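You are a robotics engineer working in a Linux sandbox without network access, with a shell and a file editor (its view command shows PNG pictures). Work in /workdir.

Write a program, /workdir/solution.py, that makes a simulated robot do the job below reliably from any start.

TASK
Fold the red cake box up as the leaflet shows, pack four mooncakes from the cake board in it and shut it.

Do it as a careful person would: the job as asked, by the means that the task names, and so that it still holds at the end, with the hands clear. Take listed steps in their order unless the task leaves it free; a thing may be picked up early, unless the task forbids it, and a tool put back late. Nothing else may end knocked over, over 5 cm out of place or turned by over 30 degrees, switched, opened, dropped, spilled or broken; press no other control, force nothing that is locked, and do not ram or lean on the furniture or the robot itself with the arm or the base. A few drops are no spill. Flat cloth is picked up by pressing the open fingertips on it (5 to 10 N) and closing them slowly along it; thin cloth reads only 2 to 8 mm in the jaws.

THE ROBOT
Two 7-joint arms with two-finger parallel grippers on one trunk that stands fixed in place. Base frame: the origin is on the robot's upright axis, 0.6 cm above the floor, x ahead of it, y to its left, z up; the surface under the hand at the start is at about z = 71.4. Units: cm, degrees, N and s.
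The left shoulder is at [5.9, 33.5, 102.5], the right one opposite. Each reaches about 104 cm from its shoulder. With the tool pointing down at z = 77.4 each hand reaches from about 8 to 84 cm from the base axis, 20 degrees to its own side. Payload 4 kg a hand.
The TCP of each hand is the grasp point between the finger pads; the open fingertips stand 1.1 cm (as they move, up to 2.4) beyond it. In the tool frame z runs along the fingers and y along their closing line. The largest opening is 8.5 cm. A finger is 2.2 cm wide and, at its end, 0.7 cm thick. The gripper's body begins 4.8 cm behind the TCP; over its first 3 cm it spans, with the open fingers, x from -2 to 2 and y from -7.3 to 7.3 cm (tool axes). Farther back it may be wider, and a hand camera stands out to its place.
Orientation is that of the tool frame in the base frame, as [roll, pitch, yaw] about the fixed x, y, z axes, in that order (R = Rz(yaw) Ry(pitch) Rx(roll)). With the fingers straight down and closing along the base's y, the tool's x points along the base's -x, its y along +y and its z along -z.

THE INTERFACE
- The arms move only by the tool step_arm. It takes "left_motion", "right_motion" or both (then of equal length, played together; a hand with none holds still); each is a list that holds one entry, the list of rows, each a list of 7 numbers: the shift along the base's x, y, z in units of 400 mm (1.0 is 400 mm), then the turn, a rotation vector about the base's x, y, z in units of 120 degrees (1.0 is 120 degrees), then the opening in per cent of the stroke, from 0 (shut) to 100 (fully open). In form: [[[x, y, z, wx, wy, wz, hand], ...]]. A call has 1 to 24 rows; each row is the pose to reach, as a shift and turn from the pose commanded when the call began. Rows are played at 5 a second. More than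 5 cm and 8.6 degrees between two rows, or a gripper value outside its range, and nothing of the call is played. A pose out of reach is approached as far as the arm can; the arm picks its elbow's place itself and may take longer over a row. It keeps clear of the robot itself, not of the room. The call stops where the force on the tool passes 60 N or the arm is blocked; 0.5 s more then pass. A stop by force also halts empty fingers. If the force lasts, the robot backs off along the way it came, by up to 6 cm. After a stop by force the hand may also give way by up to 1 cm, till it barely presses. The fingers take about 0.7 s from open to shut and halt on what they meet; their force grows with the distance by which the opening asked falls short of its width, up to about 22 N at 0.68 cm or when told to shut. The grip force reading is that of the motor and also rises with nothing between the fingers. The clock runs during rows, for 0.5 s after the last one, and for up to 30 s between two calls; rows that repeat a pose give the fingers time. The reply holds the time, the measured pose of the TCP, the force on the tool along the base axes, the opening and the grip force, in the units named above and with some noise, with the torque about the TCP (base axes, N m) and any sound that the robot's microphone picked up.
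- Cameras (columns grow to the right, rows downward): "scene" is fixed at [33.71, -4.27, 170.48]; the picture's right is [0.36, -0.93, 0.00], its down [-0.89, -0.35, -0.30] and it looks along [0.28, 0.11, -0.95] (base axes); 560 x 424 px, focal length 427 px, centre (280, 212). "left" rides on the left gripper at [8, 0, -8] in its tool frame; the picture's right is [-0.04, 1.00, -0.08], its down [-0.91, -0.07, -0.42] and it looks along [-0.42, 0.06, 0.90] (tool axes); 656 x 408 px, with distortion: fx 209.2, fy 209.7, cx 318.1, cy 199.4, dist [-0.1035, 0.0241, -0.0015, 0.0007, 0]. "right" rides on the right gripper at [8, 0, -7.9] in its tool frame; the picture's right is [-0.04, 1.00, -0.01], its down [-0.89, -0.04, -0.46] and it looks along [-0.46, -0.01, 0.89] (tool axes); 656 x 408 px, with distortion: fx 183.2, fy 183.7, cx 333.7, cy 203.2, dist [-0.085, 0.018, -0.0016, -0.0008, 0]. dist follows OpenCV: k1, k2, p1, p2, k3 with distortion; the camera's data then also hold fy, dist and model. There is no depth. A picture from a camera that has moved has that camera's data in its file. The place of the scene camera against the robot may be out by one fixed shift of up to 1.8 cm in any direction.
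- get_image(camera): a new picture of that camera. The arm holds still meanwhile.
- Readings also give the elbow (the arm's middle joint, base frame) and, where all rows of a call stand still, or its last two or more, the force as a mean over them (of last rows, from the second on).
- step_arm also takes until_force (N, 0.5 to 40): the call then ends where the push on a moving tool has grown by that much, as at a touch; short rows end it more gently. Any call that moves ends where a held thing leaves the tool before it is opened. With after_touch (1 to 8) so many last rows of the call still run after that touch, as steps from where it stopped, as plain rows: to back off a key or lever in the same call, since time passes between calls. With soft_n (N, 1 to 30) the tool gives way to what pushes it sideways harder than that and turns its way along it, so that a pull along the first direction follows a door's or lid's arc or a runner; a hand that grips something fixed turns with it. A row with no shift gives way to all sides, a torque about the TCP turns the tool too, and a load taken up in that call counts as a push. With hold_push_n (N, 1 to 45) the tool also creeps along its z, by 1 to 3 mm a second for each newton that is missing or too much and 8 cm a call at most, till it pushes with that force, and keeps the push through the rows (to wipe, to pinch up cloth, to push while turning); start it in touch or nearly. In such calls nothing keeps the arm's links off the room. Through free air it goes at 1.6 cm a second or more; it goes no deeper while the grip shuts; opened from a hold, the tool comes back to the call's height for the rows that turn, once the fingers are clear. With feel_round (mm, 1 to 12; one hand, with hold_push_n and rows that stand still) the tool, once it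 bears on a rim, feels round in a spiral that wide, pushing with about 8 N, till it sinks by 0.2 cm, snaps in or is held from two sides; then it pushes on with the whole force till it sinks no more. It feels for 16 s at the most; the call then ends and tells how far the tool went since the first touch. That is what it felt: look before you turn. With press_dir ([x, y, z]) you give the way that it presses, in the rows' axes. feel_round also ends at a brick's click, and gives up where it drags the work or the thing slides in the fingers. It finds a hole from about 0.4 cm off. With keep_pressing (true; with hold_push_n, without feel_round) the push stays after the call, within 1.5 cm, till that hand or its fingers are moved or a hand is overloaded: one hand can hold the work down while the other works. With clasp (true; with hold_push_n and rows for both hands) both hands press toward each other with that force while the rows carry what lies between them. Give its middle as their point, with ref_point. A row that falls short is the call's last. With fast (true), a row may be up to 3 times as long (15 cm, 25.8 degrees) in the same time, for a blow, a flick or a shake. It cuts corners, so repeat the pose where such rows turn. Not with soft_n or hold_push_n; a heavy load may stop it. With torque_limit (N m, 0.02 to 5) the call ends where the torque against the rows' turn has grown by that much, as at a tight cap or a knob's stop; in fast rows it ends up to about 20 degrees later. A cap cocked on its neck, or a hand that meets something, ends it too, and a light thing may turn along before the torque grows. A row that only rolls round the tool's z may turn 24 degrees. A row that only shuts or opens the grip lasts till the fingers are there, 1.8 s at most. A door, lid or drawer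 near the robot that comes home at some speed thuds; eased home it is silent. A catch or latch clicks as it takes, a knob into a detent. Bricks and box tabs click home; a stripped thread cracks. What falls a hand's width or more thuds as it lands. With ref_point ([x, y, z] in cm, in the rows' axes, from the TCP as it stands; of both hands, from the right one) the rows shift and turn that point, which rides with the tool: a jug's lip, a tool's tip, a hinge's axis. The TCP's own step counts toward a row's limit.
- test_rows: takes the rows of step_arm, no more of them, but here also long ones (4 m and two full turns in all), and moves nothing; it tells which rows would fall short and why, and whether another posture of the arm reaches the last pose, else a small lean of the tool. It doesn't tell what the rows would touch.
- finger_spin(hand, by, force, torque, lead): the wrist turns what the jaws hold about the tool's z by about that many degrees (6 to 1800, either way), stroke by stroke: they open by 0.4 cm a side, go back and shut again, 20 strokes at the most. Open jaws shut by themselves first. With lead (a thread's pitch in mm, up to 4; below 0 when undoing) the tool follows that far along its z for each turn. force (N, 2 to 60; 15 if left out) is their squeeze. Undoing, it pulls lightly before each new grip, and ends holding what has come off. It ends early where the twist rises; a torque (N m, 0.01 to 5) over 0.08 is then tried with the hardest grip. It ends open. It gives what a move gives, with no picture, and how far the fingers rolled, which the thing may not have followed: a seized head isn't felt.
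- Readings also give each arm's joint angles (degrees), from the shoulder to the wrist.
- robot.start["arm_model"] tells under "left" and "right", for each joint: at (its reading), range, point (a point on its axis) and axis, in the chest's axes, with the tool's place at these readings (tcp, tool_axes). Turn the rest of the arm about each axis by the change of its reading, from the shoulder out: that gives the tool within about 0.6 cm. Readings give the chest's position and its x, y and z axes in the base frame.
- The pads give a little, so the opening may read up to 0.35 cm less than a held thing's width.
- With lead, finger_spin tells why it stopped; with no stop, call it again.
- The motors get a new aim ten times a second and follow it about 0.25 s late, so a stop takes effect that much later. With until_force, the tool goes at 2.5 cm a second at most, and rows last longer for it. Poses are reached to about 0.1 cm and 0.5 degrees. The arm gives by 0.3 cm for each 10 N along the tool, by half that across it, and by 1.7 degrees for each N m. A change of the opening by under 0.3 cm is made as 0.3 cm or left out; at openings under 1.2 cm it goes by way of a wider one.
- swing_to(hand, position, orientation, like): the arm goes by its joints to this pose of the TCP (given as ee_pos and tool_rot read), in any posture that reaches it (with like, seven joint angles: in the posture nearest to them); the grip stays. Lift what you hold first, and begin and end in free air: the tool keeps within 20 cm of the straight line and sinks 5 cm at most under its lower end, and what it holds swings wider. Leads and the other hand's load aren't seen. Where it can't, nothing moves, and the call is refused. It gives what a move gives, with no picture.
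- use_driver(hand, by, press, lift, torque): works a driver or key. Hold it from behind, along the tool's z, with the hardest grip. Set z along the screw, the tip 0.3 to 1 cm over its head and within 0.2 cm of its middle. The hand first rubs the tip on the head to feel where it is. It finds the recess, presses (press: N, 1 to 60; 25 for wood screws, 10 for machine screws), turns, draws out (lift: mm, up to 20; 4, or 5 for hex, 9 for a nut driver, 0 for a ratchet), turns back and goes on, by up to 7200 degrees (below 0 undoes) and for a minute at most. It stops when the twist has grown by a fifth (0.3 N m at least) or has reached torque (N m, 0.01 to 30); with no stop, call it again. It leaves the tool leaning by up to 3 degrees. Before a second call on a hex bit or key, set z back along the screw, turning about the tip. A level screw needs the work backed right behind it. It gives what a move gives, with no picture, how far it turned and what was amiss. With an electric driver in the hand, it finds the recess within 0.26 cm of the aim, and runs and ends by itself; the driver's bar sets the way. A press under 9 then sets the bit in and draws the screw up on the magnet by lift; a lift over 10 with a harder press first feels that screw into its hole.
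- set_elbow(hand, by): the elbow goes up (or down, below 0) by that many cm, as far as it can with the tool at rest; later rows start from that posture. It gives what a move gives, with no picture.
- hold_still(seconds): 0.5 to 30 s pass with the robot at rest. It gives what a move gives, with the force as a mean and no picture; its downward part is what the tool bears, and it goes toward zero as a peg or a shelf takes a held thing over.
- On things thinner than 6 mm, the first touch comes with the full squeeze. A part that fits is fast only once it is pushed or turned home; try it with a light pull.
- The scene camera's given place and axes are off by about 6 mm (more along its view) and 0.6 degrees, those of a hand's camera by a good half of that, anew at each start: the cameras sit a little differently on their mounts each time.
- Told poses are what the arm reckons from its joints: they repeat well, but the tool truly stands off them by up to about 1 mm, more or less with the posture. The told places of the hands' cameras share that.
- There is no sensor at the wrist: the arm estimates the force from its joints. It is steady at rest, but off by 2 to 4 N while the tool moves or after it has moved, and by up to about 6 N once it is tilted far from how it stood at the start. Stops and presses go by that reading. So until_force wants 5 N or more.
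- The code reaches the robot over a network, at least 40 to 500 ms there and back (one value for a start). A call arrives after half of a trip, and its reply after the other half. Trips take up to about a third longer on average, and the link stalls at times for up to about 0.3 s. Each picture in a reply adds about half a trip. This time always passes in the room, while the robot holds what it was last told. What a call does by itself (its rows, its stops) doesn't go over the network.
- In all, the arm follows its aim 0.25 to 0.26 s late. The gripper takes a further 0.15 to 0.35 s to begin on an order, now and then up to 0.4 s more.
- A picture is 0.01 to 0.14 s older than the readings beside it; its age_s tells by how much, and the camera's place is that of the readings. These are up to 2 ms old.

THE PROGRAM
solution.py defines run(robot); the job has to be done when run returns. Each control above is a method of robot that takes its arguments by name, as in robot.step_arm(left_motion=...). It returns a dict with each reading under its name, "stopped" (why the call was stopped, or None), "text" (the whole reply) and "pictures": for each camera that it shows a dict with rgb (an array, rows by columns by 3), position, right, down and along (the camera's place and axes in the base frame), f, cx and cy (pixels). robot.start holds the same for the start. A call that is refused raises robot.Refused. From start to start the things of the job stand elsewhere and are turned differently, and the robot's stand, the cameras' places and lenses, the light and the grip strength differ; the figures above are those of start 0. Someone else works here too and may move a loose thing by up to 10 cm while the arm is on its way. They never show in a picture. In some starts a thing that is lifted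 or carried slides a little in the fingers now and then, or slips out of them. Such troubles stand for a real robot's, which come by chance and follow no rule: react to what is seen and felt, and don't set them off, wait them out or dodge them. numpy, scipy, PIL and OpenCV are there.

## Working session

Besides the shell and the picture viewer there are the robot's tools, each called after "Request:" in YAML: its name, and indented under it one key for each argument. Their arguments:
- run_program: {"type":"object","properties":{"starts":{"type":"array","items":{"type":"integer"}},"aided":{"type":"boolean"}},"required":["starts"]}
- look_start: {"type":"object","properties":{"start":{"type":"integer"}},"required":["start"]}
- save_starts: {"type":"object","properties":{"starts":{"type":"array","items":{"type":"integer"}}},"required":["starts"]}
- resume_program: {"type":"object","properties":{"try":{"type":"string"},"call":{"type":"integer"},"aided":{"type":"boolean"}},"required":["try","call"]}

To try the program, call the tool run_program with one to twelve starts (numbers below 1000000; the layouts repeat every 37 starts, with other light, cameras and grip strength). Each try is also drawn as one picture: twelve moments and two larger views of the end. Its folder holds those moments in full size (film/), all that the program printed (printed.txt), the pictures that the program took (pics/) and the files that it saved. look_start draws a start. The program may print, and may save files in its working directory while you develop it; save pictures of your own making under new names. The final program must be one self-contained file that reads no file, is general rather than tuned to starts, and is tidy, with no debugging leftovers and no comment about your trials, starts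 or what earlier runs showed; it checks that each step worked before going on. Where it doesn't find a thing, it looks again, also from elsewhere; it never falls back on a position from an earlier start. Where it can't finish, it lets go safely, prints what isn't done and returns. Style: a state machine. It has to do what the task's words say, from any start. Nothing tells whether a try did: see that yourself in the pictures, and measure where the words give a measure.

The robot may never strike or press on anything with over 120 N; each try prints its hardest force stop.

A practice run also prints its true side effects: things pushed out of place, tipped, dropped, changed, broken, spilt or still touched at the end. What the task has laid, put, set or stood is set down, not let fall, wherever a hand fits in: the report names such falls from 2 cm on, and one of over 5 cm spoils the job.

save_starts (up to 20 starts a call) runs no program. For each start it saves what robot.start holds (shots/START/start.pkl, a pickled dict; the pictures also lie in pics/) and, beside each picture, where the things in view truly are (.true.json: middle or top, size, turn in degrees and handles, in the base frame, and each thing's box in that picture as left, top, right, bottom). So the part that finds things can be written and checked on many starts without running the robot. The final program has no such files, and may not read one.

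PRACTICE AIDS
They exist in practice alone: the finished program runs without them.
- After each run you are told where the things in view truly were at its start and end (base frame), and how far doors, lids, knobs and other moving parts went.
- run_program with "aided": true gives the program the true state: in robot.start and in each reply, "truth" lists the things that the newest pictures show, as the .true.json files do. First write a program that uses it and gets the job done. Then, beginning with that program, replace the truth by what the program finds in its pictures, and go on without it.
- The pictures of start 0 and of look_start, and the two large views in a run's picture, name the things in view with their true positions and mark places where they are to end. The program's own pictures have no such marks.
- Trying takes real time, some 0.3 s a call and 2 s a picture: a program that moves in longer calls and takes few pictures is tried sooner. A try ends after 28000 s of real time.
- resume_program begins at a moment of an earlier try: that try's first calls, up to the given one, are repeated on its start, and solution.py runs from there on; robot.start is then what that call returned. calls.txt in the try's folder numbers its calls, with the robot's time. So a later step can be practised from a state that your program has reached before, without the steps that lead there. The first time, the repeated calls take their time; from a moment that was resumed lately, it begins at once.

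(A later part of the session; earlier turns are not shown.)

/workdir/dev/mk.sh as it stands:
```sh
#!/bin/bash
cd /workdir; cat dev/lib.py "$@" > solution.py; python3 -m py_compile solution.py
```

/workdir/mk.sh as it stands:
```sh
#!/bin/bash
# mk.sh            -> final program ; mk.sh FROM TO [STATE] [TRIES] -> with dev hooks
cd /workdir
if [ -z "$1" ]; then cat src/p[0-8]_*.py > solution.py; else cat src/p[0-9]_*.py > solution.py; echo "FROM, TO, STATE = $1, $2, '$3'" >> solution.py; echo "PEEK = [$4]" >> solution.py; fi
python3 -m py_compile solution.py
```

Request:
run_program:
  starts: [140,141,142,143,144,145,146,147,148,149]

```text
start 140: the program ran to its end; ended at 1214 s after 721 calls; force stops 0; side effects: none; picture: runs/085_start140/film.png
truly, at the start (base frame, cm): red cake box middle [47.2, 11.0, 72.1], turned -122.0 degrees; mooncake middle [50.2, -21.8, 74.5], turned -88.0 degrees; red cake box inside top [47.3, 10.9, 72.3], turned -122.0 degrees; mooncake middle [41.6, -17.9, 74.5], turned 126.0 degrees; mooncake middle [42.0, -10.7, 74.5], turned -123.0 degrees; mooncake middle [50.4, -12.6, 74.5], turned 114.0 degrees; cake board middle [45.1, -15.1, 72.6], turned -4.0 degrees; red cake box left side middle [52.4, 19.3, 72.1], turned to 0.0 degrees (shut 90.0, open 0.0); red cake box left front ear middle [43.5, 24.9, 72.1], turned to -0.0 degrees (shut 90.0, open 0.0); red cake box left back ear middle [61.1, 13.8, 72.1], turned to 0.0 degrees (shut 90.0, open 0.0); red cake box front wall middle [38.4, 16.5, 72.1], turned to -0.0 degrees (shut 90.0, open 0.0); red cake box right lid wing middle [59.7, -7.4, 72.1], turned to 0.0 degrees (shut 90.0, open 0.0); red cake box back wall middle [55.9, 5.5, 72.1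], turned to -0.0 degrees (shut 90.0, open 0.0); red cake box wall top middle [36.3, 17.9, 72.1], turned to -0.0 degrees (shut 90.0, open 0.0); red cake box right back ear middle [50.6, -2.8, 72.1], turned to 0.0 degrees (shut 90.0, open 0.0); red cake box inner wall middle [34.3, 19.2, 72.1], turned to 0.0 degrees (shut 90.0, open 0.0)
truly, at the end (base frame, cm): red cake box middle [45.8, 12.8, 72.1], turned -88.0 degrees; red cake box inside top [46.0, 12.8, 72.3], turned -88.0 degrees; cake board middle [45.1, -15.1, 72.6], turned -4.0 degrees; red cake box right side middle [46.1, 5.1, 74.3], turned to 89.3 degrees (shut 90.0, open 0.0); red cake box right lid wing middle [46.5, 5.7, 74.7], turned to 92.4 degrees (shut 90.0, open 0.0); red cake box left side middle [45.6, 20.4, 74.3], turned to 90.2 degrees (shut 90.0, open 0.0); red cake box left lid wing middle [46.0, 19.9, 74.7], turned to 92.4 degrees (shut 90.0, open 0.0); red cake box right front ear middle [38.2, 7.6, 74.3], turned to 89.5 degrees (shut 90.0, open 0.0); red cake box lid middle [46.5, 12.8, 76.3], turned to 93.8 degrees (shut 90.0, open 0.0); red cake box wall top middle [38.0, 12.5, 76.4], turned to 89.0 degrees (shut 90.0, open 0.0); red cake box lid flap middle [38.8, 12.6, 74.5], turned to 85.7 degrees (shut 90.0, open 0.0); red cake box front wall middle [37.7, 12.5, 74.3], turned to 89.3 degrees (shut 90.0, open 0.0); red cake box back wall middle [54.1, 13.1, 74.3], turned to 87.1 degrees (shut 90.0, open 0.0)
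truly, parts that move: red cake box left side turns from 90 (shut) to 0 (open) degrees: 0 at the start, 0 to 155.9 on the way, 90.2 at the end; red cake box left front ear turns from 90 (shut) to 0 (open) degrees: -0 at the start, -62.9 to 159.9 on the way, 89.5 at the end; red cake box left back ear turns from 90 (shut) to 0 (open) degrees: 0 at the start, -62.9 to 161.2 on the way, 89.4 at the end; red cake box front wall turns from 90 (shut) to 0 (open) degrees: -0 at the start, -0.1 to 90.7 on the way, 89.3 at the end; red cake box right lid wing turns from 90 (shut) to 0 (open) degrees: 0 at the start, 0 to 159.5 on the way, 92.4 at the end; red cake box back wall turns from 90 (shut) to 0 (open) degrees: -0 at the start, -1 to 90.6 on the way, 87.1 at the end; red cake box wall top turns from 90 (shut) to 0 (open) degrees: -0 at the start, -0.3 to 92.9 on the way, 89 at the end; red cake box right back ear turns from 90 (shut) to 0 (open) degrees: 0 at the start, -58.5 to 157.7 on the way, 89.3 at the end
The box is folded, packed and shut.

start 141: the program ran to its end; ended at 1348 s after 738 calls; force stops 0; side effects: none; picture: runs/085_start141/film.png
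truly, at the start (base frame, cm): red cake box middle [48.4, 5.1, 71.5], turned -22.0 degrees; mooncake middle [45.7, -27.0, 73.8], turned -10.0 degrees; red cake box inside top [48.4, 5.2, 71.6], turned -22.0 degrees; mooncake middle [51.1, -20.7, 73.8], turned 149.0 degrees; mooncake middle [51.9, -32.4, 73.8], turned 1.0 degrees; mooncake middle [57.8, -21.7, 73.8], turned -73.0 degrees; red cake box back wall middle [52.3, 14.6, 71.5], turned to -0.0 degrees (shut 90.0, open 0.0); red cake box right side middle [57.5, 1.4, 71.5], turned to 0.0 degrees (shut 90.0, open 0.0); red cake box right back ear middle [61.3, 10.9, 71.5], turned to 0.0 degrees (shut 90.0, open 0.0); red cake box left side middle [39.3, 8.8, 71.5], turned to 0.0 degrees (shut 90.0, open 0.0); red cake box left back ear middle [43.2, 18.3, 71.5], turned to 0.0 degrees (shut 90.0, open 0.0); red cake box front wall middle [44.5, -4.5, 71.5], turned to -0.0 degrees (shut 90.0, open 0.0); red cake box lid middle [55.9, 23.7, 71.5], turned to 0.0 degrees (shut 90.0, open 0.0); red cake box right front ear middle [53.5, -8.4, 71.5], turned to -0.0 degrees (shut 90.0, open 0.0); red cake box right lid wing middle [64.2, 20.7, 71.5], turned to 0.0 degrees (shut 90.0, open 0.0); red cake box wall top middle [43.6, -6.8, 71.5], turned to -0.0 degrees (shut 90.0, open 0.0)
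truly, at the end (base frame, cm): red cake box middle [53.8, 3.0, 71.5], turned -88.0 degrees; red cake box inside top [53.9, 3.0, 71.6], turned -88.0 degrees; cake board middle [51.8, -26.4, 72.0], turned -117.0 degrees; red cake box left lid wing middle [53.9, 10.2, 74.1], turned to 92.7 degrees (shut 90.0, open 0.0); red cake box left side middle [53.5, 10.7, 73.7], turned to 89.1 degrees (shut 90.0, open 0.0); red cake box right lid wing middle [54.5, -4.1, 74.1], turned to 92.6 degrees (shut 90.0, open 0.0); red cake box right side middle [54.1, -4.7, 73.7], turned to 89.1 degrees (shut 90.0, open 0.0); red cake box lid middle [54.5, 3.0, 75.8], turned to 92.9 degrees (shut 90.0, open 0.0); red cake box wall top middle [45.9, 2.7, 75.8], turned to 85.6 degrees (shut 90.0, open 0.0); red cake box lid flap middle [46.8, 2.8, 74.1], turned to 86.5 degrees (shut 90.0, open 0.0); red cake box inner wall middle [46.3, 2.7, 73.7], turned to 93.4 degrees (shut 90.0, open 0.0); red cake box front wall middle [45.6, 2.7, 73.7], turned to 89.3 degrees (shut 90.0, open 0.0); red cake box back wall middle [62.0, 3.3, 73.7], turned to 87.1 degrees (shut 90.0, open 0.0); cake box leaflet middle [95.9, -8.3, 84.6], turned -108.0 degrees
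truly, parts that move: red cake box back wall turns from 90 (shut) to 0 (open) degrees: -0 at the start, -0.4 to 90.6 on the way, 87.1 at the end; red cake box right side turns from 90 (shut) to 0 (open) degrees: 0 at the start, 0 to 153.4 on the way, 89.1 at the end; red cake box right back ear turns from 90 (shut) to 0 (open) degrees: 0 at the start, -54.5 to 159.1 on the way, 89.4 at the end; red cake box left side turns from 90 (shut) to 0 (open) degrees: 0 at the start, 0 to 146.9 on the way, 89.1 at the end; red cake box left back ear turns from 90 (shut) to 0 (open) degrees: 0 at the start, -29 to 159.4 on the way, 89.3 at the end; red cake box front wall turns from 90 (shut) to 0 (open) degrees: -0 at the start, -0.1 to 90.6 on the way, 89.3 at the end; red cake box lid turns from 90 (shut) to 0 (open) degrees: 0 at the start, -0.9 to 92.9 on the way, 92.9 at the end; red cake box right front ear turns from 90 (shut) to 0 (open) degrees: -0 at the start, -54.6 to 158.1 on the way, 89.5 at the end
Setback at "fold one side up": the left side is not up
Setback at "fold one side up": the left side is not up
The box is folded, packed and shut.

start 142: the program ran to its end; ended at 1853 s after 1000 calls; force stops 0; side effects: none; picture: runs/085_start142/film.png
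truly, at the start (base frame, cm): red cake box middle [64.0, 21.0, 72.0], turned 36.0 degrees; mooncake middle [87.4, -12.2, 74.5], turned 177.0 degrees; red cake box inside top [63.9, 21.2, 72.1], turned 36.0 degrees; mooncake middle [79.4, -4.5, 74.5], turned -68.0 degrees; mooncake middle [85.9, -6.2, 74.5], turned -21.0 degrees; mooncake middle [77.9, -15.9, 74.5], turned 171.0 degrees; red cake box back wall middle [57.9, 29.4, 72.0], turned to -0.0 degrees (shut 90.0, open 0.0); red cake box left back ear middle [50.1, 23.6, 72.0], turned to 0.0 degrees (shut 90.0, open 0.0); red cake box lid middle [52.2, 37.3, 72.0], turned to 0.0 degrees (shut 90.0, open 0.0); red cake box left lid wing middle [44.9, 32.4, 72.0], turned to 0.0 degrees (shut 90.0, open 0.0); red cake box right back ear middle [65.9, 35.1, 72.0], turned to 0.0 degrees (shut 90.0, open 0.0); red cake box left side middle [56.1, 15.3, 72.0], turned to 0.0 degrees (shut 90.0, open 0.0); red cake box right lid wing middle [59.2, 42.8, 72.0], turned to 0.0 degrees (shut 90.0, open 0.0); red cake box right side middle [72.0, 26.8, 72.0], turned to 0.0 degrees (shut 90.0, open 0.0); red cake box lid flap middle [46.7, 44.9, 72.0], turned to 0.0 degrees (shut 90.0, open 0.0); red cake box front wall middle [70.1, 12.7, 72.0], turned to -0.0 degrees (shut 90.0, open 0.0)
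truly, at the end (base frame, cm): red cake box middle [60.2, 10.0, 72.0], turned -69.0 degrees; red cake box inside top [60.3, 10.0, 72.1], turned -69.0 degrees; red cake box left lid wing middle [58.1, 16.8, 74.7], turned to 93.0 degrees (shut 90.0, open 0.0); red cake box left side middle [57.5, 17.1, 74.1], turned to 89.9 degrees (shut 90.0, open 0.0); red cake box right side middle [62.9, 2.8, 74.1], turned to 89.0 degrees (shut 90.0, open 0.0); red cake box right lid wing middle [63.1, 3.5, 74.7], turned to 93.0 degrees (shut 90.0, open 0.0); red cake box wall top middle [52.8, 7.2, 76.3], turned to 86.8 degrees (shut 90.0, open 0.0); red cake box lid middle [60.8, 10.2, 76.3], turned to 92.7 degrees (shut 90.0, open 0.0); red cake box lid flap middle [53.6, 7.5, 74.6], turned to 86.7 degrees (shut 90.0, open 0.0); red cake box inner wall middle [53.2, 7.3, 74.2], turned to 92.2 degrees (shut 90.0, open 0.0); red cake box front wall middle [52.5, 7.1, 74.1], turned to 89.3 degrees (shut 90.0, open 0.0); red cake box back wall middle [67.9, 12.9, 74.1], turned to 87.0 degrees (shut 90.0, open 0.0); cake board middle [84.7, -9.3, 72.4], turned 6.0 degrees; cake box leaflet middle [102.3, 38.8, 85.1], turned -60.0 degrees
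truly, parts that move: red cake box back wall turns from 90 (shut) to 0 (open) degrees: -0 at the start, -0.6 to 90.6 on the way, 87 at the end; red cake box left back ear turns from 90 (shut) to 0 (open) degrees: 0 at the start, -58.1 to 159.8 on the way, 89.3 at the end; red cake box lid turns from 90 (shut) to 0 (open) degrees: 0 at the start, -0.9 to 92.7 on the way, 92.7 at the end; red cake box left lid wing turns from 90 (shut) to 0 (open) degrees: 0 at the start, 0 to 159.8 on the way, 93 at the end; red cake box right back ear turns from 90 (shut) to 0 (open) degrees: 0 at the start, -27.9 to 158.5 on the way, 89.4 at the end; red cake box left side turns from 90 (shut) to 0 (open) degrees: 0 at the start, 0 to 154.5 on the way, 89.9 at the end; red cake box right lid wing turns from 90 (shut) to 0 (open) degrees: 0 at the start, 0 to 160.2 on the way, 93 at the end; red cake box right side turns from 90 (shut) to 0 (open) degrees: 0 at the start, 0 to 146.5 on the way, 89 at the end
Setback at "fold one side up": the right side is not up
Setback at "fold one side up": the right side is not up
Setback at "fold one side up": the right side is not up
Setback at "fold one side up": the right side is not up
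Setback at "pack the cakes": the cake is not between the fingers
Setback at "pack the cakes": the cake is not between the fingers
Setback at "pack the cakes": the cake is not between the fingers
The box is folded, packed and shut.

start 143: the program ran to its end; ended at 1333 s after 673 calls; force stops 0; side effects: none; picture: runs/085_start143/film.png
truly, at the start (base frame, cm): red cake box middle [45.0, 17.0, 72.6], turned -43.0 degrees; mooncake middle [47.1, -8.3, 75.0], turned 99.0 degrees; red cake box inside top [45.1, 17.2, 72.7], turned -43.0 degrees; mooncake middle [49.4, -17.4, 75.0], turned -100.0 degrees; mooncake middle [54.7, -11.8, 75.0], turned -175.0 degrees; mooncake middle [42.1, -12.3, 75.0], turned -103.0 degrees; red cake box back wall middle [52.0, 24.6, 72.6], turned to -0.0 degrees (shut 90.0, open 0.0); red cake box left back ear middle [44.8, 31.2, 72.6], turned to 0.0 degrees (shut 90.0, open 0.0); red cake box right back ear middle [59.2, 17.9, 72.6], turned to 0.0 degrees (shut 90.0, open 0.0); red cake box left side middle [37.8, 23.7, 72.6], turned to 0.0 degrees (shut 90.0, open 0.0); red cake box right side middle [52.2, 10.4, 72.6], turned to 0.0 degrees (shut 90.0, open 0.0); red cake box lid middle [58.7, 31.8, 72.6], turned to 0.0 degrees (shut 90.0, open 0.0); red cake box left lid wing middle [52.4, 38.0, 72.6], turned to 0.0 degrees (shut 90.0, open 0.0); red cake box right lid wing middle [65.4, 26.0, 72.6], turned to 0.0 degrees (shut 90.0, open 0.0); red cake box front wall middle [38.0, 9.5, 72.6], turned to -0.0 degrees (shut 90.0, open 0.0); red cake box wall top middle [36.3, 7.6, 72.6], turned to 0.0 degrees (shut 90.0, open 0.0)
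truly, at the end (base frame, cm): red cake box middle [46.2, 13.0, 72.6], turned -90.0 degrees; red cake box inside top [46.4, 13.0, 72.7], turned -90.0 degrees; cake board middle [48.3, -12.4, 73.0], turned 63.0 degrees; red cake box right lid wing middle [46.6, 5.8, 75.2], turned to 92.4 degrees (shut 90.0, open 0.0); red cake box right side middle [46.2, 5.3, 74.8], turned to 89.1 degrees (shut 90.0, open 0.0); red cake box left lid wing middle [46.6, 20.1, 75.2], turned to 92.8 degrees (shut 90.0, open 0.0); red cake box left side middle [46.2, 20.6, 74.8], turned to 89.6 degrees (shut 90.0, open 0.0); red cake box left front ear middle [38.4, 17.9, 74.8], turned to 89.5 degrees (shut 90.0, open 0.0); red cake box lid middle [46.9, 13.0, 76.9], turned to 93.2 degrees (shut 90.0, open 0.0); red cake box wall top middle [38.3, 13.0, 76.9], turned to 88.2 degrees (shut 90.0, open 0.0); red cake box lid flap middle [39.2, 13.0, 75.1], turned to 86.3 degrees (shut 90.0, open 0.0); red cake box front wall middle [38.0, 13.0, 74.8], turned to 89.3 degrees (shut 90.0, open 0.0); red cake box back wall middle [54.5, 13.0, 74.8], turned to 87.2 degrees (shut 90.0, open 0.0)
truly, parts that move: red cake box back wall turns from 90 (shut) to 0 (open) degrees: -0 at the start, -0.1 to 90.6 on the way, 87.2 at the end; red cake box left back ear turns from 90 (shut) to 0 (open) degrees: 0 at the start, -36 to 159 on the way, 89.4 at the end; red cake box right back ear turns from 90 (shut) to 0 (open) degrees: 0 at the start, -56.5 to 159.2 on the way, 89.3 at the end; red cake box left side turns from 90 (shut) to 0 (open) degrees: 0 at the start, 0 to 148.5 on the way, 89.6 at the end; red cake box right side turns from 90 (shut) to 0 (open) degrees: 0 at the start, 0 to 154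 on the way, 89.1 at the end; red cake box lid turns from 90 (shut) to 0 (open) degrees: 0 at the start, -0.9 to 93.2 on the way, 93.2 at the end; red cake box left lid wing turns from 90 (shut) to 0 (open) degrees: 0 at the start, 0 to 159.7 on the way, 92.8 at the end; red cake box right lid wing turns from 90 (shut) to 0 (open) degrees: 0 at the start, 0 to 159.2 on the way, 92.4 at the end
Setback at "fold one side up": the left side is not up
Setback at "bring the box to the cakes": stopped in row 7 (right hand): the arm was blocked (upper arm on something outside); the commanded pose is now the measured one
The box is folded, packed and shut.

start 144: the program ran to its end; ended at 1207 s after 719 calls; force stops 0; side effects: none; picture: runs/085_start144/film.png
truly, at the start (base frame, cm): red cake box middle [48.4, 5.7, 71.7], turned -88.0 degrees; mooncake middle [49.7, -16.3, 74.1], turned 116.0 degrees; red cake box inside top [48.5, 5.7, 71.8], turned -88.0 degrees; mooncake middle [58.5, -15.6, 74.1], turned -158.0 degrees; mooncake middle [49.7, -29.2, 74.1], turned 38.0 degrees; mooncake middle [56.2, -25.2, 74.1], turned -35.0 degrees; cake board middle [53.7, -22.5, 72.1], turned 101.0 degrees; red cake box front wall middle [38.0, 5.4, 71.7], turned to -0.0 degrees (shut 90.0, open 0.0); red cake box wall top middle [35.6, 5.3, 71.7], turned to -0.0 degrees (shut 90.0, open 0.0); red cake box inner wall middle [33.1, 5.3, 71.7], turned to 0.0 degrees (shut 90.0, open 0.0); red cake box right front ear middle [38.1, -4.4, 71.7], turned to -0.0 degrees (shut 90.0, open 0.0); red cake box left front ear middle [37.6, 15.2, 71.7], turned to -0.0 degrees (shut 90.0, open 0.0); red cake box right side middle [48.6, -4.1, 71.7],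 turned to 0.0 degrees (shut 90.0, open 0.0); red cake box left side middle [48.1, 15.5, 71.7], turned to 0.0 degrees (shut 90.0, open 0.0); red cake box back wall middle [58.7, 6.0, 71.7], turned to -0.0 degrees (shut 90.0, open 0.0); red cake box right back ear middle [58.9, -3.8, 71.7], turned to 0.0 degrees (shut 90.0, open 0.0)
truly, at the end (base frame, cm): red cake box middle [47.9, 8.3, 71.7], turned -88.0 degrees; red cake box inside top [48.1, 8.3, 71.8], turned -88.0 degrees; red cake box left lid wing middle [48.1, 15.4, 74.3], turned to 92.1 degrees (shut 90.0, open 0.0); red cake box left side middle [47.6, 15.9, 73.8], turned to 90.8 degrees (shut 90.0, open 0.0); red cake box right lid wing middle [48.6, 1.1, 74.3], turned to 91.8 degrees (shut 90.0, open 0.0); red cake box right side middle [48.2, 0.6, 73.8], turned to 90.3 degrees (shut 90.0, open 0.0); cake board middle [53.7, -22.5, 72.1], turned 101.0 degrees; red cake box lid middle [48.6, 8.3, 76.0], turned to 93.0 degrees (shut 90.0, open 0.0); red cake box wall top middle [40.1, 8.0, 76.0], turned to 88.0 degrees (shut 90.0, open 0.0); red cake box lid flap middle [40.9, 8.0, 74.2], turned to 86.4 degrees (shut 90.0, open 0.0); red cake box inner wall middle [40.4, 8.0, 73.9], turned to 91.1 degrees (shut 90.0, open 0.0); red cake box front wall middle [39.7, 8.0, 73.8], turned to 89.3 degrees (shut 90.0, open 0.0); red cake box back wall middle [56.2, 8.6, 73.8], turned to 87.0 degrees (shut 90.0, open 0.0)
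truly, parts that move: red cake box front wall turns from 90 (shut) to 0 (open) degrees: -0 at the start, -0 to 90.8 on the way, 89.3 at the end; red cake box wall top turns from 90 (shut) to 0 (open) degrees: -0 at the start, -0 to 91.7 on the way, 88 at the end; red cake box inner wall turns from 90 (shut) to 0 (open) degrees: 0 at the start, 0 to 138 on the way, 91.1 at the end; red cake box right front ear turns from 90 (shut) to 0 (open) degrees: -0 at the start, -60 to 159.3 on the way, 89.5 at the end; red cake box left front ear turns from 90 (shut) to 0 (open) degrees: -0 at the start, -65.2 to 157.8 on the way, 89.6 at the end; red cake box right side turns from 90 (shut) to 0 (open) degrees: 0 at the start, 0 to 155 on the way, 90.3 at the end; red cake box left side turns from 90 (shut) to 0 (open) degrees: 0 at the start, 0 to 156.6 on the way, 90.8 at the end; red cake box back wall turns from 90 (shut) to 0 (open) degrees: -0 at the start, -0.5 to 90.6 on the way, 87 at the end
Setback at "pack the cakes": the cake is not between the fingers
The box is folded, packed and shut.

start 145: the program ran to its end; ended at 1353 s after 824 calls; force stops 0; side effects: mooncake broken; picture: runs/085_start145/film.png
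truly, at the start (base frame, cm): red cake box middle [54.5, 17.8, 72.5], turned -83.0 degrees; mooncake middle [73.0, -10.1, 75.0], turned 66.0 degrees; red cake box inside top [54.7, 17.9, 72.7], turned -83.0 degrees; mooncake middle [63.3, -17.0, 75.0], turned 175.0 degrees; mooncake middle [65.2, -5.2, 75.0], turned 88.0 degrees; mooncake middle [57.8, -8.7, 75.0], turned -15.0 degrees; red cake box left side middle [53.4, 27.6, 72.5], turned to 0.0 degrees (shut 90.0, open 0.0); red cake box left back ear middle [63.5, 28.8, 72.5], turned to 0.0 degrees (shut 90.0, open 0.0); red cake box back wall middle [64.8, 19.1, 72.5], turned to -0.0 degrees (shut 90.0, open 0.0); red cake box left front ear middle [42.9, 26.3, 72.5], turned to -0.0 degrees (shut 90.0, open 0.0); red cake box left lid wing middle [73.7, 29.1, 72.5], turned to 0.0 degrees (shut 90.0, open 0.0); red cake box front wall middle [44.3, 16.6, 72.5], turned to -0.0 degrees (shut 90.0, open 0.0); red cake box wall top middle [41.8, 16.3, 72.5], turned to -0.0 degrees (shut 90.0, open 0.0); red cake box lid middle [74.5, 20.3, 72.5], turned to 0.0 degrees (shut 90.0, open 0.0); red cake box right side middle [55.7, 8.1, 72.5], turned to 0.0 degrees (shut 90.0, open 0.0); red cake box inner wall middle [39.4, 16.0, 72.5], turned to 0.0 degrees (shut 90.0, open 0.0)
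truly, at the end (base frame, cm): red cake box middle [46.0, 10.9, 72.5], turned -77.0 degrees; red cake box inside top [46.1, 11.0, 72.7], turned -77.0 degrees; red cake box left lid wing middle [44.8, 17.9, 75.2], turned to 94.9 degrees (shut 90.0, open 0.0); red cake box left side middle [44.3, 18.4, 74.7], turned to 90.4 degrees (shut 90.0, open 0.0); red cake box right lid wing middle [48.0, 4.1, 75.2], turned to 91.3 degrees (shut 90.0, open 0.0); red cake box right side middle [47.7, 3.5, 74.7], turned to 89.7 degrees (shut 90.0, open 0.0); red cake box wall top middle [38.3, 9.2, 76.8], turned to 87.3 degrees (shut 90.0, open 0.0); red cake box lid middle [46.7, 11.1, 76.9], turned to 92.7 degrees (shut 90.0, open 0.0); red cake box lid flap middle [39.1, 9.4, 75.2], turned to 86.6 degrees (shut 90.0, open 0.0); red cake box inner wall middle [38.7, 9.3, 74.7], turned to 91.7 degrees (shut 90.0, open 0.0); red cake box front wall middle [38.0, 9.1, 74.7], turned to 89.3 degrees (shut 90.0, open 0.0); red cake box back wall middle [54.0, 12.8, 74.7], turned to 87.0 degrees (shut 90.0, open 0.0); cake board middle [66.0, -10.4, 73.0], turned -141.0 degrees
truly, parts that move: red cake box left side turns from 90 (shut) to 0 (open) degrees: 0 at the start, 0 to 153.4 on the way, 90.4 at the end; red cake box left back ear turns from 90 (shut) to 0 (open) degrees: 0 at the start, -54.5 to 160 on the way, 89.4 at the end; red cake box back wall turns from 90 (shut) to 0 (open) degrees: -0 at the start, -0.5 to 90.6 on the way, 87 at the end; red cake box left front ear turns from 90 (shut) to 0 (open) degrees: -0 at the start, -54.6 to 159.3 on the way, 89.6 at the end; red cake box left lid wing turns from 90 (shut) to 0 (open) degrees: 0 at the start, 0 to 160.4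 on the way, 94.9 at the end; red cake box front wall turns from 90 (shut) to 0 (open) degrees: -0 at the start, -0.1 to 90.9 on the way, 89.3 at the end; red cake box wall top turns from 90 (shut) to 0 (open) degrees: -0 at the start, -0 to 91.4 on the way, 87.3 at the end; red cake box lid turns from 90 (shut) to 0 (open) degrees: 0 at the start, -0.9 to 92.7 on the way, 92.7 at the end
Setback at "fold the left wing in": the left wing is not folded in
The box is folded, packed and shut.

start 146: the program ran to its end; ended at 1173 s after 672 calls; force stops 0; side effects: none; picture: runs/085_start146/film.png
truly, at the start (base frame, cm): red cake box middle [55.9, 13.0, 72.1], turned -87.0 degrees; mooncake middle [65.6, -8.8, 74.5], turned 91.0 degrees; red cake box inside top [56.0, 13.0, 72.2], turned -87.0 degrees; mooncake middle [78.0, -14.1, 74.5], turned -144.0 degrees; mooncake middle [74.3, -6.9, 74.5], turned -25.0 degrees; mooncake middle [71.5, -15.6, 74.5], turned -174.0 degrees; red cake box left front ear middle [44.8, 22.2, 72.1], turned to -0.0 degrees (shut 90.0, open 0.0); red cake box left side middle [55.4, 22.8, 72.1], turned to 0.0 degrees (shut 90.0, open 0.0); red cake box front wall middle [45.5, 12.4, 72.1], turned to -0.0 degrees (shut 90.0, open 0.0); red cake box wall top middle [43.1, 12.3, 72.1], turned to 0.0 degrees (shut 90.0, open 0.0); red cake box inner wall middle [40.6, 12.2, 72.1], turned to 0.0 degrees (shut 90.0, open 0.0); red cake box left back ear middle [65.6, 23.3, 72.1], turned to 0.0 degrees (shut 90.0, open 0.0); red cake box back wall middle [66.2, 13.5, 72.1], turned to -0.0 degrees (shut 90.0, open 0.0); red cake box right front ear middle [45.9, 2.6, 72.1], turned to -0.0 degrees (shut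 90.0, open 0.0); red cake box right side middle [56.4, 3.2, 72.1], turned to 0.0 degrees (shut 90.0, open 0.0); red cake box right back ear middle [66.6, 3.7, 72.1], turned to 0.0 degrees (shut 90.0, open 0.0)
truly, at the end (base frame, cm): red cake box middle [50.8, 9.0, 72.1], turned -78.0 degrees; red cake box inside top [51.0, 9.0, 72.2], turned -78.0 degrees; red cake box left lid wing middle [49.7, 16.0, 74.7], turned to 92.3 degrees (shut 90.0, open 0.0); red cake box left side middle [49.2, 16.4, 74.3], turned to 90.2 degrees (shut 90.0, open 0.0); red cake box right side middle [52.4, 1.5, 74.3], turned to 89.1 degrees (shut 90.0, open 0.0); red cake box right lid wing middle [52.7, 2.0, 74.7], turned to 90.3 degrees (shut 90.0, open 0.0); red cake box wall top middle [43.1, 7.3, 76.4], turned to 85.4 degrees (shut 90.0, open 0.0); red cake box lid middle [51.5, 9.1, 76.4], turned to 93.2 degrees (shut 90.0, open 0.0); red cake box lid flap middle [43.9, 7.5, 74.6], turned to 86.2 degrees (shut 90.0, open 0.0); red cake box inner wall middle [43.5, 7.4, 74.3], turned to 93.6 degrees (shut 90.0, open 0.0); red cake box front wall middle [42.8, 7.3, 74.3], turned to 89.3 degrees (shut 90.0, open 0.0); red cake box back wall middle [58.9, 10.7, 74.3], turned to 87.1 degrees (shut 90.0, open 0.0); cake board middle [73.5, -10.6, 72.6], turned -165.0 degrees
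truly, parts that move: red cake box left front ear turns from 90 (shut) to 0 (open) degrees: -0 at the start, -55.8 to 158.6 on the way, 89.5 at the end; red cake box left side turns from 90 (shut) to 0 (open) degrees: 0 at the start, 0 to 153.8 on the way, 90.2 at the end; red cake box front wall turns from 90 (shut) to 0 (open) degrees: -0 at the start, -0.1 to 90.6 on the way, 89.3 at the end; red cake box wall top turns from 90 (shut) to 0 (open) degrees: 0 at the start, 0 to 89.4 on the way, 85.4 at the end; red cake box inner wall turns from 90 (shut) to 0 (open) degrees: 0 at the start, 0 to 130.5 on the way, 93.6 at the end; red cake box left back ear turns from 90 (shut) to 0 (open) degrees: 0 at the start, -55.8 to 157.9 on the way, 89.4 at the end; red cake box back wall turns from 90 (shut) to 0 (open) degrees: -0 at the start, -0.4 to 90.6 on the way, 87.1 at the end; red cake box right front ear turns from 90 (shut) to 0 (open) degrees: -0 at the start, -39.8 to 157.6 on the way, 89.5 at the end
The box is folded, packed and shut.

start 147: the program ran to its end; ended at 323 s after 169 calls; force stops 0; side effects: none; picture: runs/085_start147/film.png
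truly, at the start (base frame, cm): red cake box middle [62.0, 17.1, 71.7], turned -33.0 degrees; mooncake middle [87.9, -9.5, 74.0], turned 94.0 degrees; red cake box inside top [62.1, 17.3, 71.9], turned -33.0 degrees; mooncake middle [75.4, -10.5, 74.0], turned 77.0 degrees; mooncake middle [81.1, -3.1, 74.0], turned 70.0 degrees; mooncake middle [81.9, -19.2, 74.0], turned 166.0 degrees; red cake box left side middle [53.8, 22.5, 71.7], turned to 0.0 degrees (shut 90.0, open 0.0); red cake box left back ear middle [59.4, 31.1, 71.7], turned to 0.0 degrees (shut 90.0, open 0.0); red cake box back wall middle [67.6, 25.8, 71.7], turned to -0.0 degrees (shut 90.0, open 0.0); red cake box left front ear middle [48.0, 13.7, 71.7], turned to -0.0 degrees (shut 90.0, open 0.0); red cake box front wall middle [56.3, 8.5, 71.7], turned to -0.0 degrees (shut 90.0, open 0.0); red cake box wall top middle [54.9, 6.4, 71.7], turned to -0.0 degrees (shut 90.0, open 0.0); red cake box left lid wing middle [65.8, 39.0, 71.7], turned to 0.0 degrees (shut 90.0, open 0.0); red cake box right side middle [70.2, 11.7, 71.7], turned to 0.0 degrees (shut 90.0, open 0.0); red cake box inner wall middle [53.6, 4.4, 71.7], turned to 0.0 degrees (shut 90.0, open 0.0); red cake box lid middle [73.0, 33.9, 71.7], turned to 0.0 degrees (shut 90.0, open 0.0)
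truly, at the end (base frame, cm): red cake box middle [65.1, 15.5, 71.7], turned -33.0 degrees; mooncake middle [87.9, -9.5, 74.0], turned 94.0 degrees; red cake box inside top [65.2, 15.6, 71.9], turned -33.0 degrees; mooncake middle [75.4, -10.5, 74.0], turned 77.0 degrees; mooncake middle [81.1, -3.1, 74.0], turned 70.0 degrees; mooncake middle [81.9, -19.2, 74.0], turned 166.0 degrees; red cake box left lid wing middle [68.9, 37.4, 71.7], turned to 0.0 degrees (shut 90.0, open 0.0); red cake box right front ear middle [67.6, 1.3, 71.7], turned to 0.0 degrees (shut 90.0, open 0.0); red cake box left back ear middle [62.5, 29.4, 71.7], turned to 0.1 degrees (shut 90.0, open 0.0); red cake box lid middle [76.1, 32.3, 71.7], turned to 0.0 degrees (shut 90.0, open 0.0); cake board middle [81.7, -11.1, 72.2], turned -38.0 degrees; red cake box back wall middle [70.8, 24.1, 71.7], turned to -0.0 degrees (shut 90.0, open 0.0); red cake box inner wall middle [56.8, 2.7, 71.7], turned to -0.0 degrees (shut 90.0, open 0.0); red cake box wall top middle [58.1, 4.7, 71.7], turned to -0.0 degrees (shut 90.0, open 0.0); red cake box front wall middle [59.5, 6.8, 71.7], turned to 0.1 degrees (shut 90.0, open 0.0); red cake box right side middle [73.4, 10.1, 71.7], turned to 0.0 degrees (shut 90.0, open 0.0)
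truly, parts that move: red cake box left side turns from 90 (shut) to 0 (open) degrees: 0 at the start, 0 to 0.8 on the way, 0 at the end; red cake box left back ear turns from 90 (shut) to 0 (open) degrees: 0 at the start, 0 to 0.1 on the way, 0.1 at the end; red cake box back wall turns from 90 (shut) to 0 (open) degrees: -0 at the start, -0 to -0 on the way, -0 at the end; red cake box left front ear turns from 90 (shut) to 0 (open) degrees: -0 at the start, -0 to 0.1 on the way, 0.1 at the end; red cake box front wall turns from 90 (shut) to 0 (open) degrees: -0 at the start, -0 to 0.1 on the way, 0.1 at the end; red cake box wall top turns from 90 (shut) to 0 (open) degrees: -0 at the start, -0 to -0 on the way, -0 at the end; red cake box left lid wing turns from 90 (shut) to 0 (open) degrees: 0 at the start, 0 to 0 on the way, 0 at the end; red cake box right side turns from 90 (shut) to 0 (open) degrees: 0 at the start, 0 to 0 on the way, 0 at the end
Setback at "fold one side up": the left side is not up
Setback at "fold one side up": the left side is not up
Setback at "fold one side up": the left side is not up
Setback at "fold one side up": the left side is not up
Setback at "fold one side up": the left side is not up
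Not done: fold one side up; turn the box to the hands; fold the other side up; fold the right front ear in; fold the right back ear in; fold the left front ear in; fold the left back ear in; make room for the front; fold the front wall up; roll the inner wall in; make room for the lid; raise the lid; fold the left wing in; fold the right wing in; fold the flap; bring the box to the cakes; pack the cakes; shut the lid

start 148: the program ran to its end; ended at 1302 s after 651 calls; force stops 0; side effects: none; picture: runs/085_start148/film.png
truly, at the start (base frame, cm): red cake box middle [52.4, 16.9, 71.5], turned -54.0 degrees; mooncake middle [59.0, -17.3, 73.9], turned -100.0 degrees; red cake box inside top [52.5, 17.1, 71.7], turned -54.0 degrees; mooncake middle [55.5, -10.9, 73.9], turned 81.0 degrees; mooncake middle [64.3, -9.5, 73.9], turned 150.0 degrees; mooncake middle [59.3, -4.7, 73.9], turned 117.0 degrees; red cake box right side middle [58.2, 9.0, 71.5], turned to 0.0 degrees (shut 90.0, open 0.0); red cake box front wall middle [44.0, 10.9, 71.5], turned to -0.0 degrees (shut 90.0, open 0.0); red cake box left side middle [46.6, 24.9, 71.5], turned to 0.0 degrees (shut 90.0, open 0.0); red cake box back wall middle [60.7, 23.0, 71.5], turned to -0.0 degrees (shut 90.0, open 0.0); red cake box wall top middle [42.0, 9.4, 71.5], turned to -0.0 degrees (shut 90.0, open 0.0); red cake box right front ear middle [49.6, 2.8, 71.5], turned to -0.0 degrees (shut 90.0, open 0.0); cake board middle [60.3, -9.6, 72.0], turned 130.0 degrees; red cake box inner wall middle [40.0, 7.9, 71.5], turned to 0.0 degrees (shut 90.0, open 0.0); red cake box right back ear middle [66.4, 15.1, 71.5], turned to 0.0 degrees (shut 90.0, open 0.0); red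 cake box left front ear middle [38.1, 18.6, 71.5], turned to -0.0 degrees (shut 90.0, open 0.0)
truly, at the end (base frame, cm): red cake box middle [46.1, 12.0, 71.5], turned -76.0 degrees; red cake box inside top [46.2, 12.0, 71.7], turned -76.0 degrees; red cake box left lid wing middle [44.7, 19.0, 74.1], turned to 92.9 degrees (shut 90.0, open 0.0); red cake box left side middle [44.3, 19.4, 73.7], turned to 90.0 degrees (shut 90.0, open 0.0); red cake box right side middle [47.9, 4.5, 73.7], turned to 89.2 degrees (shut 90.0, open 0.0); red cake box right lid wing middle [48.1, 5.1, 74.1], turned to 92.4 degrees (shut 90.0, open 0.0); cake board middle [60.3, -9.6, 72.0], turned 130.0 degrees; red cake box wall top middle [38.4, 10.1, 75.9], turned to 86.8 degrees (shut 90.0, open 0.0); red cake box lid middle [46.7, 12.1, 75.7], turned to 92.7 degrees (shut 90.0, open 0.0); red cake box lid flap middle [39.2, 10.3, 73.9], turned to 87.1 degrees (shut 90.0, open 0.0); red cake box inner wall middle [38.8, 10.2, 73.8], turned to 92.2 degrees (shut 90.0, open 0.0); red cake box front wall middle [38.1, 10.1, 73.7], turned to 89.3 degrees (shut 90.0, open 0.0); red cake box back wall middle [54.0, 13.9, 73.7], turned to 88.2 degrees (shut 90.0, open 0.0)
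truly, parts that move: red cake box right side turns from 90 (shut) to 0 (open) degrees: 0 at the start, 0 to 151.8 on the way, 89.2 at the end; red cake box front wall turns from 90 (shut) to 0 (open) degrees: -0 at the start, -0 to 90.7 on the way, 89.3 at the end; red cake box left side turns from 90 (shut) to 0 (open) degrees: 0 at the start, 0 to 149.2 on the way, 90 at the end; red cake box back wall turns from 90 (shut) to 0 (open) degrees: -0 at the start, -0.8 to 90.6 on the way, 88.2 at the end; red cake box wall top turns from 90 (shut) to 0 (open) degrees: -0 at the start, -0 to 90.3 on the way, 86.8 at the end; red cake box right front ear turns from 90 (shut) to 0 (open) degrees: -0 at the start, -48.9 to 157.7 on the way, 89.5 at the end; red cake box inner wall turns from 90 (shut) to 0 (open) degrees: 0 at the start, 0 to 131.7 on the way, 92.2 at the end; red cake box right back ear turns from 90 (shut) to 0 (open) degrees: 0 at the start, -48.9 to 159.7 on the way, 89.7 at the end
Setback at "fold one side up": the left side is not up
The box is folded, packed and shut.

start 149: the program ran to its end; ended at 1117 s after 649 calls; force stops 0; side effects: none; picture: runs/085_start149/film.png
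truly, at the start (base frame, cm): red cake box middle [53.1, 15.5, 72.9], turned -69.0 degrees; mooncake middle [72.4, -21.4, 75.2], turned -44.0 degrees; red cake box inside top [53.3, 15.6, 73.1], turned -69.0 degrees; mooncake middle [68.7, -11.2, 75.2], turned -96.0 degrees; mooncake middle [81.3, -14.8, 75.2], turned -17.0 degrees; mooncake middle [77.8, -6.7, 75.2], turned 110.0 degrees; red cake box front wall middle [43.4, 11.9, 72.9], turned to -0.0 degrees (shut 90.0, open 0.0); red cake box wall top middle [41.1, 11.0, 72.9], turned to -0.0 degrees (shut 90.0, open 0.0); red cake box inner wall middle [38.8, 10.1, 72.9], turned to 0.0 degrees (shut 90.0, open 0.0); red cake box left front ear middle [39.8, 21.0, 72.9], turned to -0.0 degrees (shut 90.0, open 0.0); red cake box right front ear middle [46.7, 2.6, 72.9], turned to -0.0 degrees (shut 90.0, open 0.0); red cake box left side middle [49.7, 24.7, 72.9], turned to 0.0 degrees (shut 90.0, open 0.0); red cake box right side middle [56.6, 6.3, 72.9], turned to 0.0 degrees (shut 90.0, open 0.0); cake board middle [73.6, -14.5, 73.4], turned 113.0 degrees; red cake box back wall middle [62.8, 19.1, 72.9], turned to -0.0 degrees (shut 90.0, open 0.0); red cake box left back ear middle [59.3, 28.3, 72.9], turned to 0.0 degrees (shut 90.0, open 0.0)
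truly, at the end (base frame, cm): red cake box middle [50.0, 8.0, 72.9], turned -86.0 degrees; red cake box inside top [50.2, 8.0, 73.1], turned -86.0 degrees; red cake box right lid wing middle [50.9, 0.9, 75.6], turned to 92.1 degrees (shut 90.0, open 0.0); red cake box left lid wing middle [49.9, 15.2, 75.6], turned to 92.4 degrees (shut 90.0, open 0.0); red cake box right side middle [50.5, 0.4, 75.1], turned to 89.8 degrees (shut 90.0, open 0.0); red cake box left side middle [49.4, 15.6, 75.1], turned to 90.5 degrees (shut 90.0, open 0.0); red cake box lid middle [50.7, 8.1, 77.3], turned to 92.6 degrees (shut 90.0, open 0.0); red cake box wall top middle [42.1, 7.4, 77.2], turned to 89.8 degrees (shut 90.0, open 0.0); red cake box lid flap middle [43.0, 7.5, 75.6], turned to 86.7 degrees (shut 90.0, open 0.0); red cake box inner wall middle [42.5, 7.5, 75.1], turned to 89.2 degrees (shut 90.0, open 0.0); red cake box front wall middle [41.8, 7.4, 75.1], turned to 89.3 degrees (shut 90.0, open 0.0); red cake box back wall middle [58.2, 8.6, 75.1], turned to 87.0 degrees (shut 90.0, open 0.0); cake board middle [73.6, -14.5, 73.4], turned 113.0 degrees
truly, parts that move: red cake box front wall turns from 90 (shut) to 0 (open) degrees: -0 at the start, -0 to 90.7 on the way, 89.3 at the end; red cake box wall top turns from 90 (shut) to 0 (open) degrees: -0 at the start, -0 to 93.7 on the way, 89.8 at the end; red cake box inner wall turns from 90 (shut) to 0 (open) degrees: 0 at the start, 0 to 137.1 on the way, 89.2 at the end; red cake box left front ear turns from 90 (shut) to 0 (open) degrees: -0 at the start, -60.9 to 158.8 on the way, 89.6 at the end; red cake box right front ear turns from 90 (shut) to 0 (open) degrees: -0 at the start, -54.5 to 158.2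 on the way, 89.5 at the end; red cake box left side turns from 90 (shut) to 0 (open) degrees: 0 at the start, 0 to 155.3 on the way, 90.5 at the end; red cake box right side turns from 90 (shut) to 0 (open) degrees: 0 at the start, 0 to 153.4 on the way, 89.8 at the end; red cake box back wall turns from 90 (shut) to 0 (open) degrees: -0 at the start, -0.5 to 90.6 on the way, 87 at the end
The box is folded, packed and shut.
```

```bash
cd /workdir && cp solution.py /workdir/v/final_085.py; head -c 1500 runs/085_start147/calls.txt; echo; sed -n 24,52p runs/085_start147/calls.txt | cut -c1-200; ./mk.sh 0 3
```

```text
1 2.4 s step_arm
2 3.8 s swing_to
3 6.2 s step_arm
4 7.7 s swing_to
5 9.1 s step_arm
6 9.1 s get_image
7 12.6 s step_arm
8 16.0 s step_arm
9 18.3 s step_arm
10 19.1 s step_arm
11 19.2 s get_image
12 20.2 s step_arm
13 22.0 s step_arm
14 22.0 s get_image
15 27.5 s step_arm
16 28.3 s step_arm
17 28.3 s get_image
18 31.4 s step_arm
19 31.4 s get_image
20 34.2 s step_arm
21 34.3 s get_image
22 39.7 s step_arm
23 39.8 s get_image
24 42.8 s step_arm
25 42.9 s get_image
26 46.1 s step_arm
27 46.2 s get_image
28 48.5 s step_arm
29 51.1 s step_arm
30 52.9 s step_arm
31 52.9 s get_image
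32 55.3 s step_arm
33 56.9 s step_arm
34 57.0 s get_image
35 63.0 s step_arm
36 64.1 s step_arm
37 65.3 s step_arm
38 66.9 s step_arm
39 71.1 s step_arm
40 72.7 s step_arm
41 74.0 s step_arm
42 79.4 s step_arm
43 80.8 s step_arm
44 85.3 s hold_still
45 88.3 s step_arm
46 89.6 s step_arm
47 91.4 s step_arm
48 96.0 s step_arm
49 97.7 s step_arm
50 97.8 s get_image
51 97.9 s get_image
52 100.7 s step_arm
53 103.3 s step_arm
54 104.5 s step_arm
55 105.6 s step_arm
56 105.7 s get_image
57 105.8 s get_image
58 106.8 s step_arm
59 108.7 s step_arm
60 108.8 s get_image
61 111.0 s step_arm
62 112.6 s step_arm
63 112.7 s get_image
64 117.9 s step_arm
65 119.1 s step_arm
66 120.3 s step_arm
67 121.9 s step_arm
68 126.1 s step_arm
69 127.6 s step_arm
70 128.8 s step_arm
71 134.2 s step_arm
72 135.6 s step_arm
73 140.2 s hold_still
74 143.1 s step_arm
75 144.3 s step_arm
76 146.1 s step_arm
77 150.7 s step_arm
78 15
24 42.8 s step_arm
25 42.9 s get_image
26 46.1 s step_arm
27 46.2 s get_image
28 48.5 s step_arm
29 51.1 s step_arm
30 52.9 s step_arm
31 52.9 s get_image
32 55.3 s step_arm
33 56.9 s step_arm
34 57.0 s get_image
35 63.0 s step_arm
36 64.1 s step_arm
37 65.3 s step_arm
38 66.9 s step_arm
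39 71.1 s step_arm
40 72.7 s step_arm
41 74.0 s step_arm
42 79.4 s step_arm
43 80.8 s step_arm
44 85.3 s hold_still
45 88.3 s step_arm
46 89.6 s step_arm
47 91.4 s step_arm
48 96.0 s step_arm
49 97.7 s step_arm
50 97.8 s get_image
51 97.9 s get_image
52 100.7 s step_arm
```

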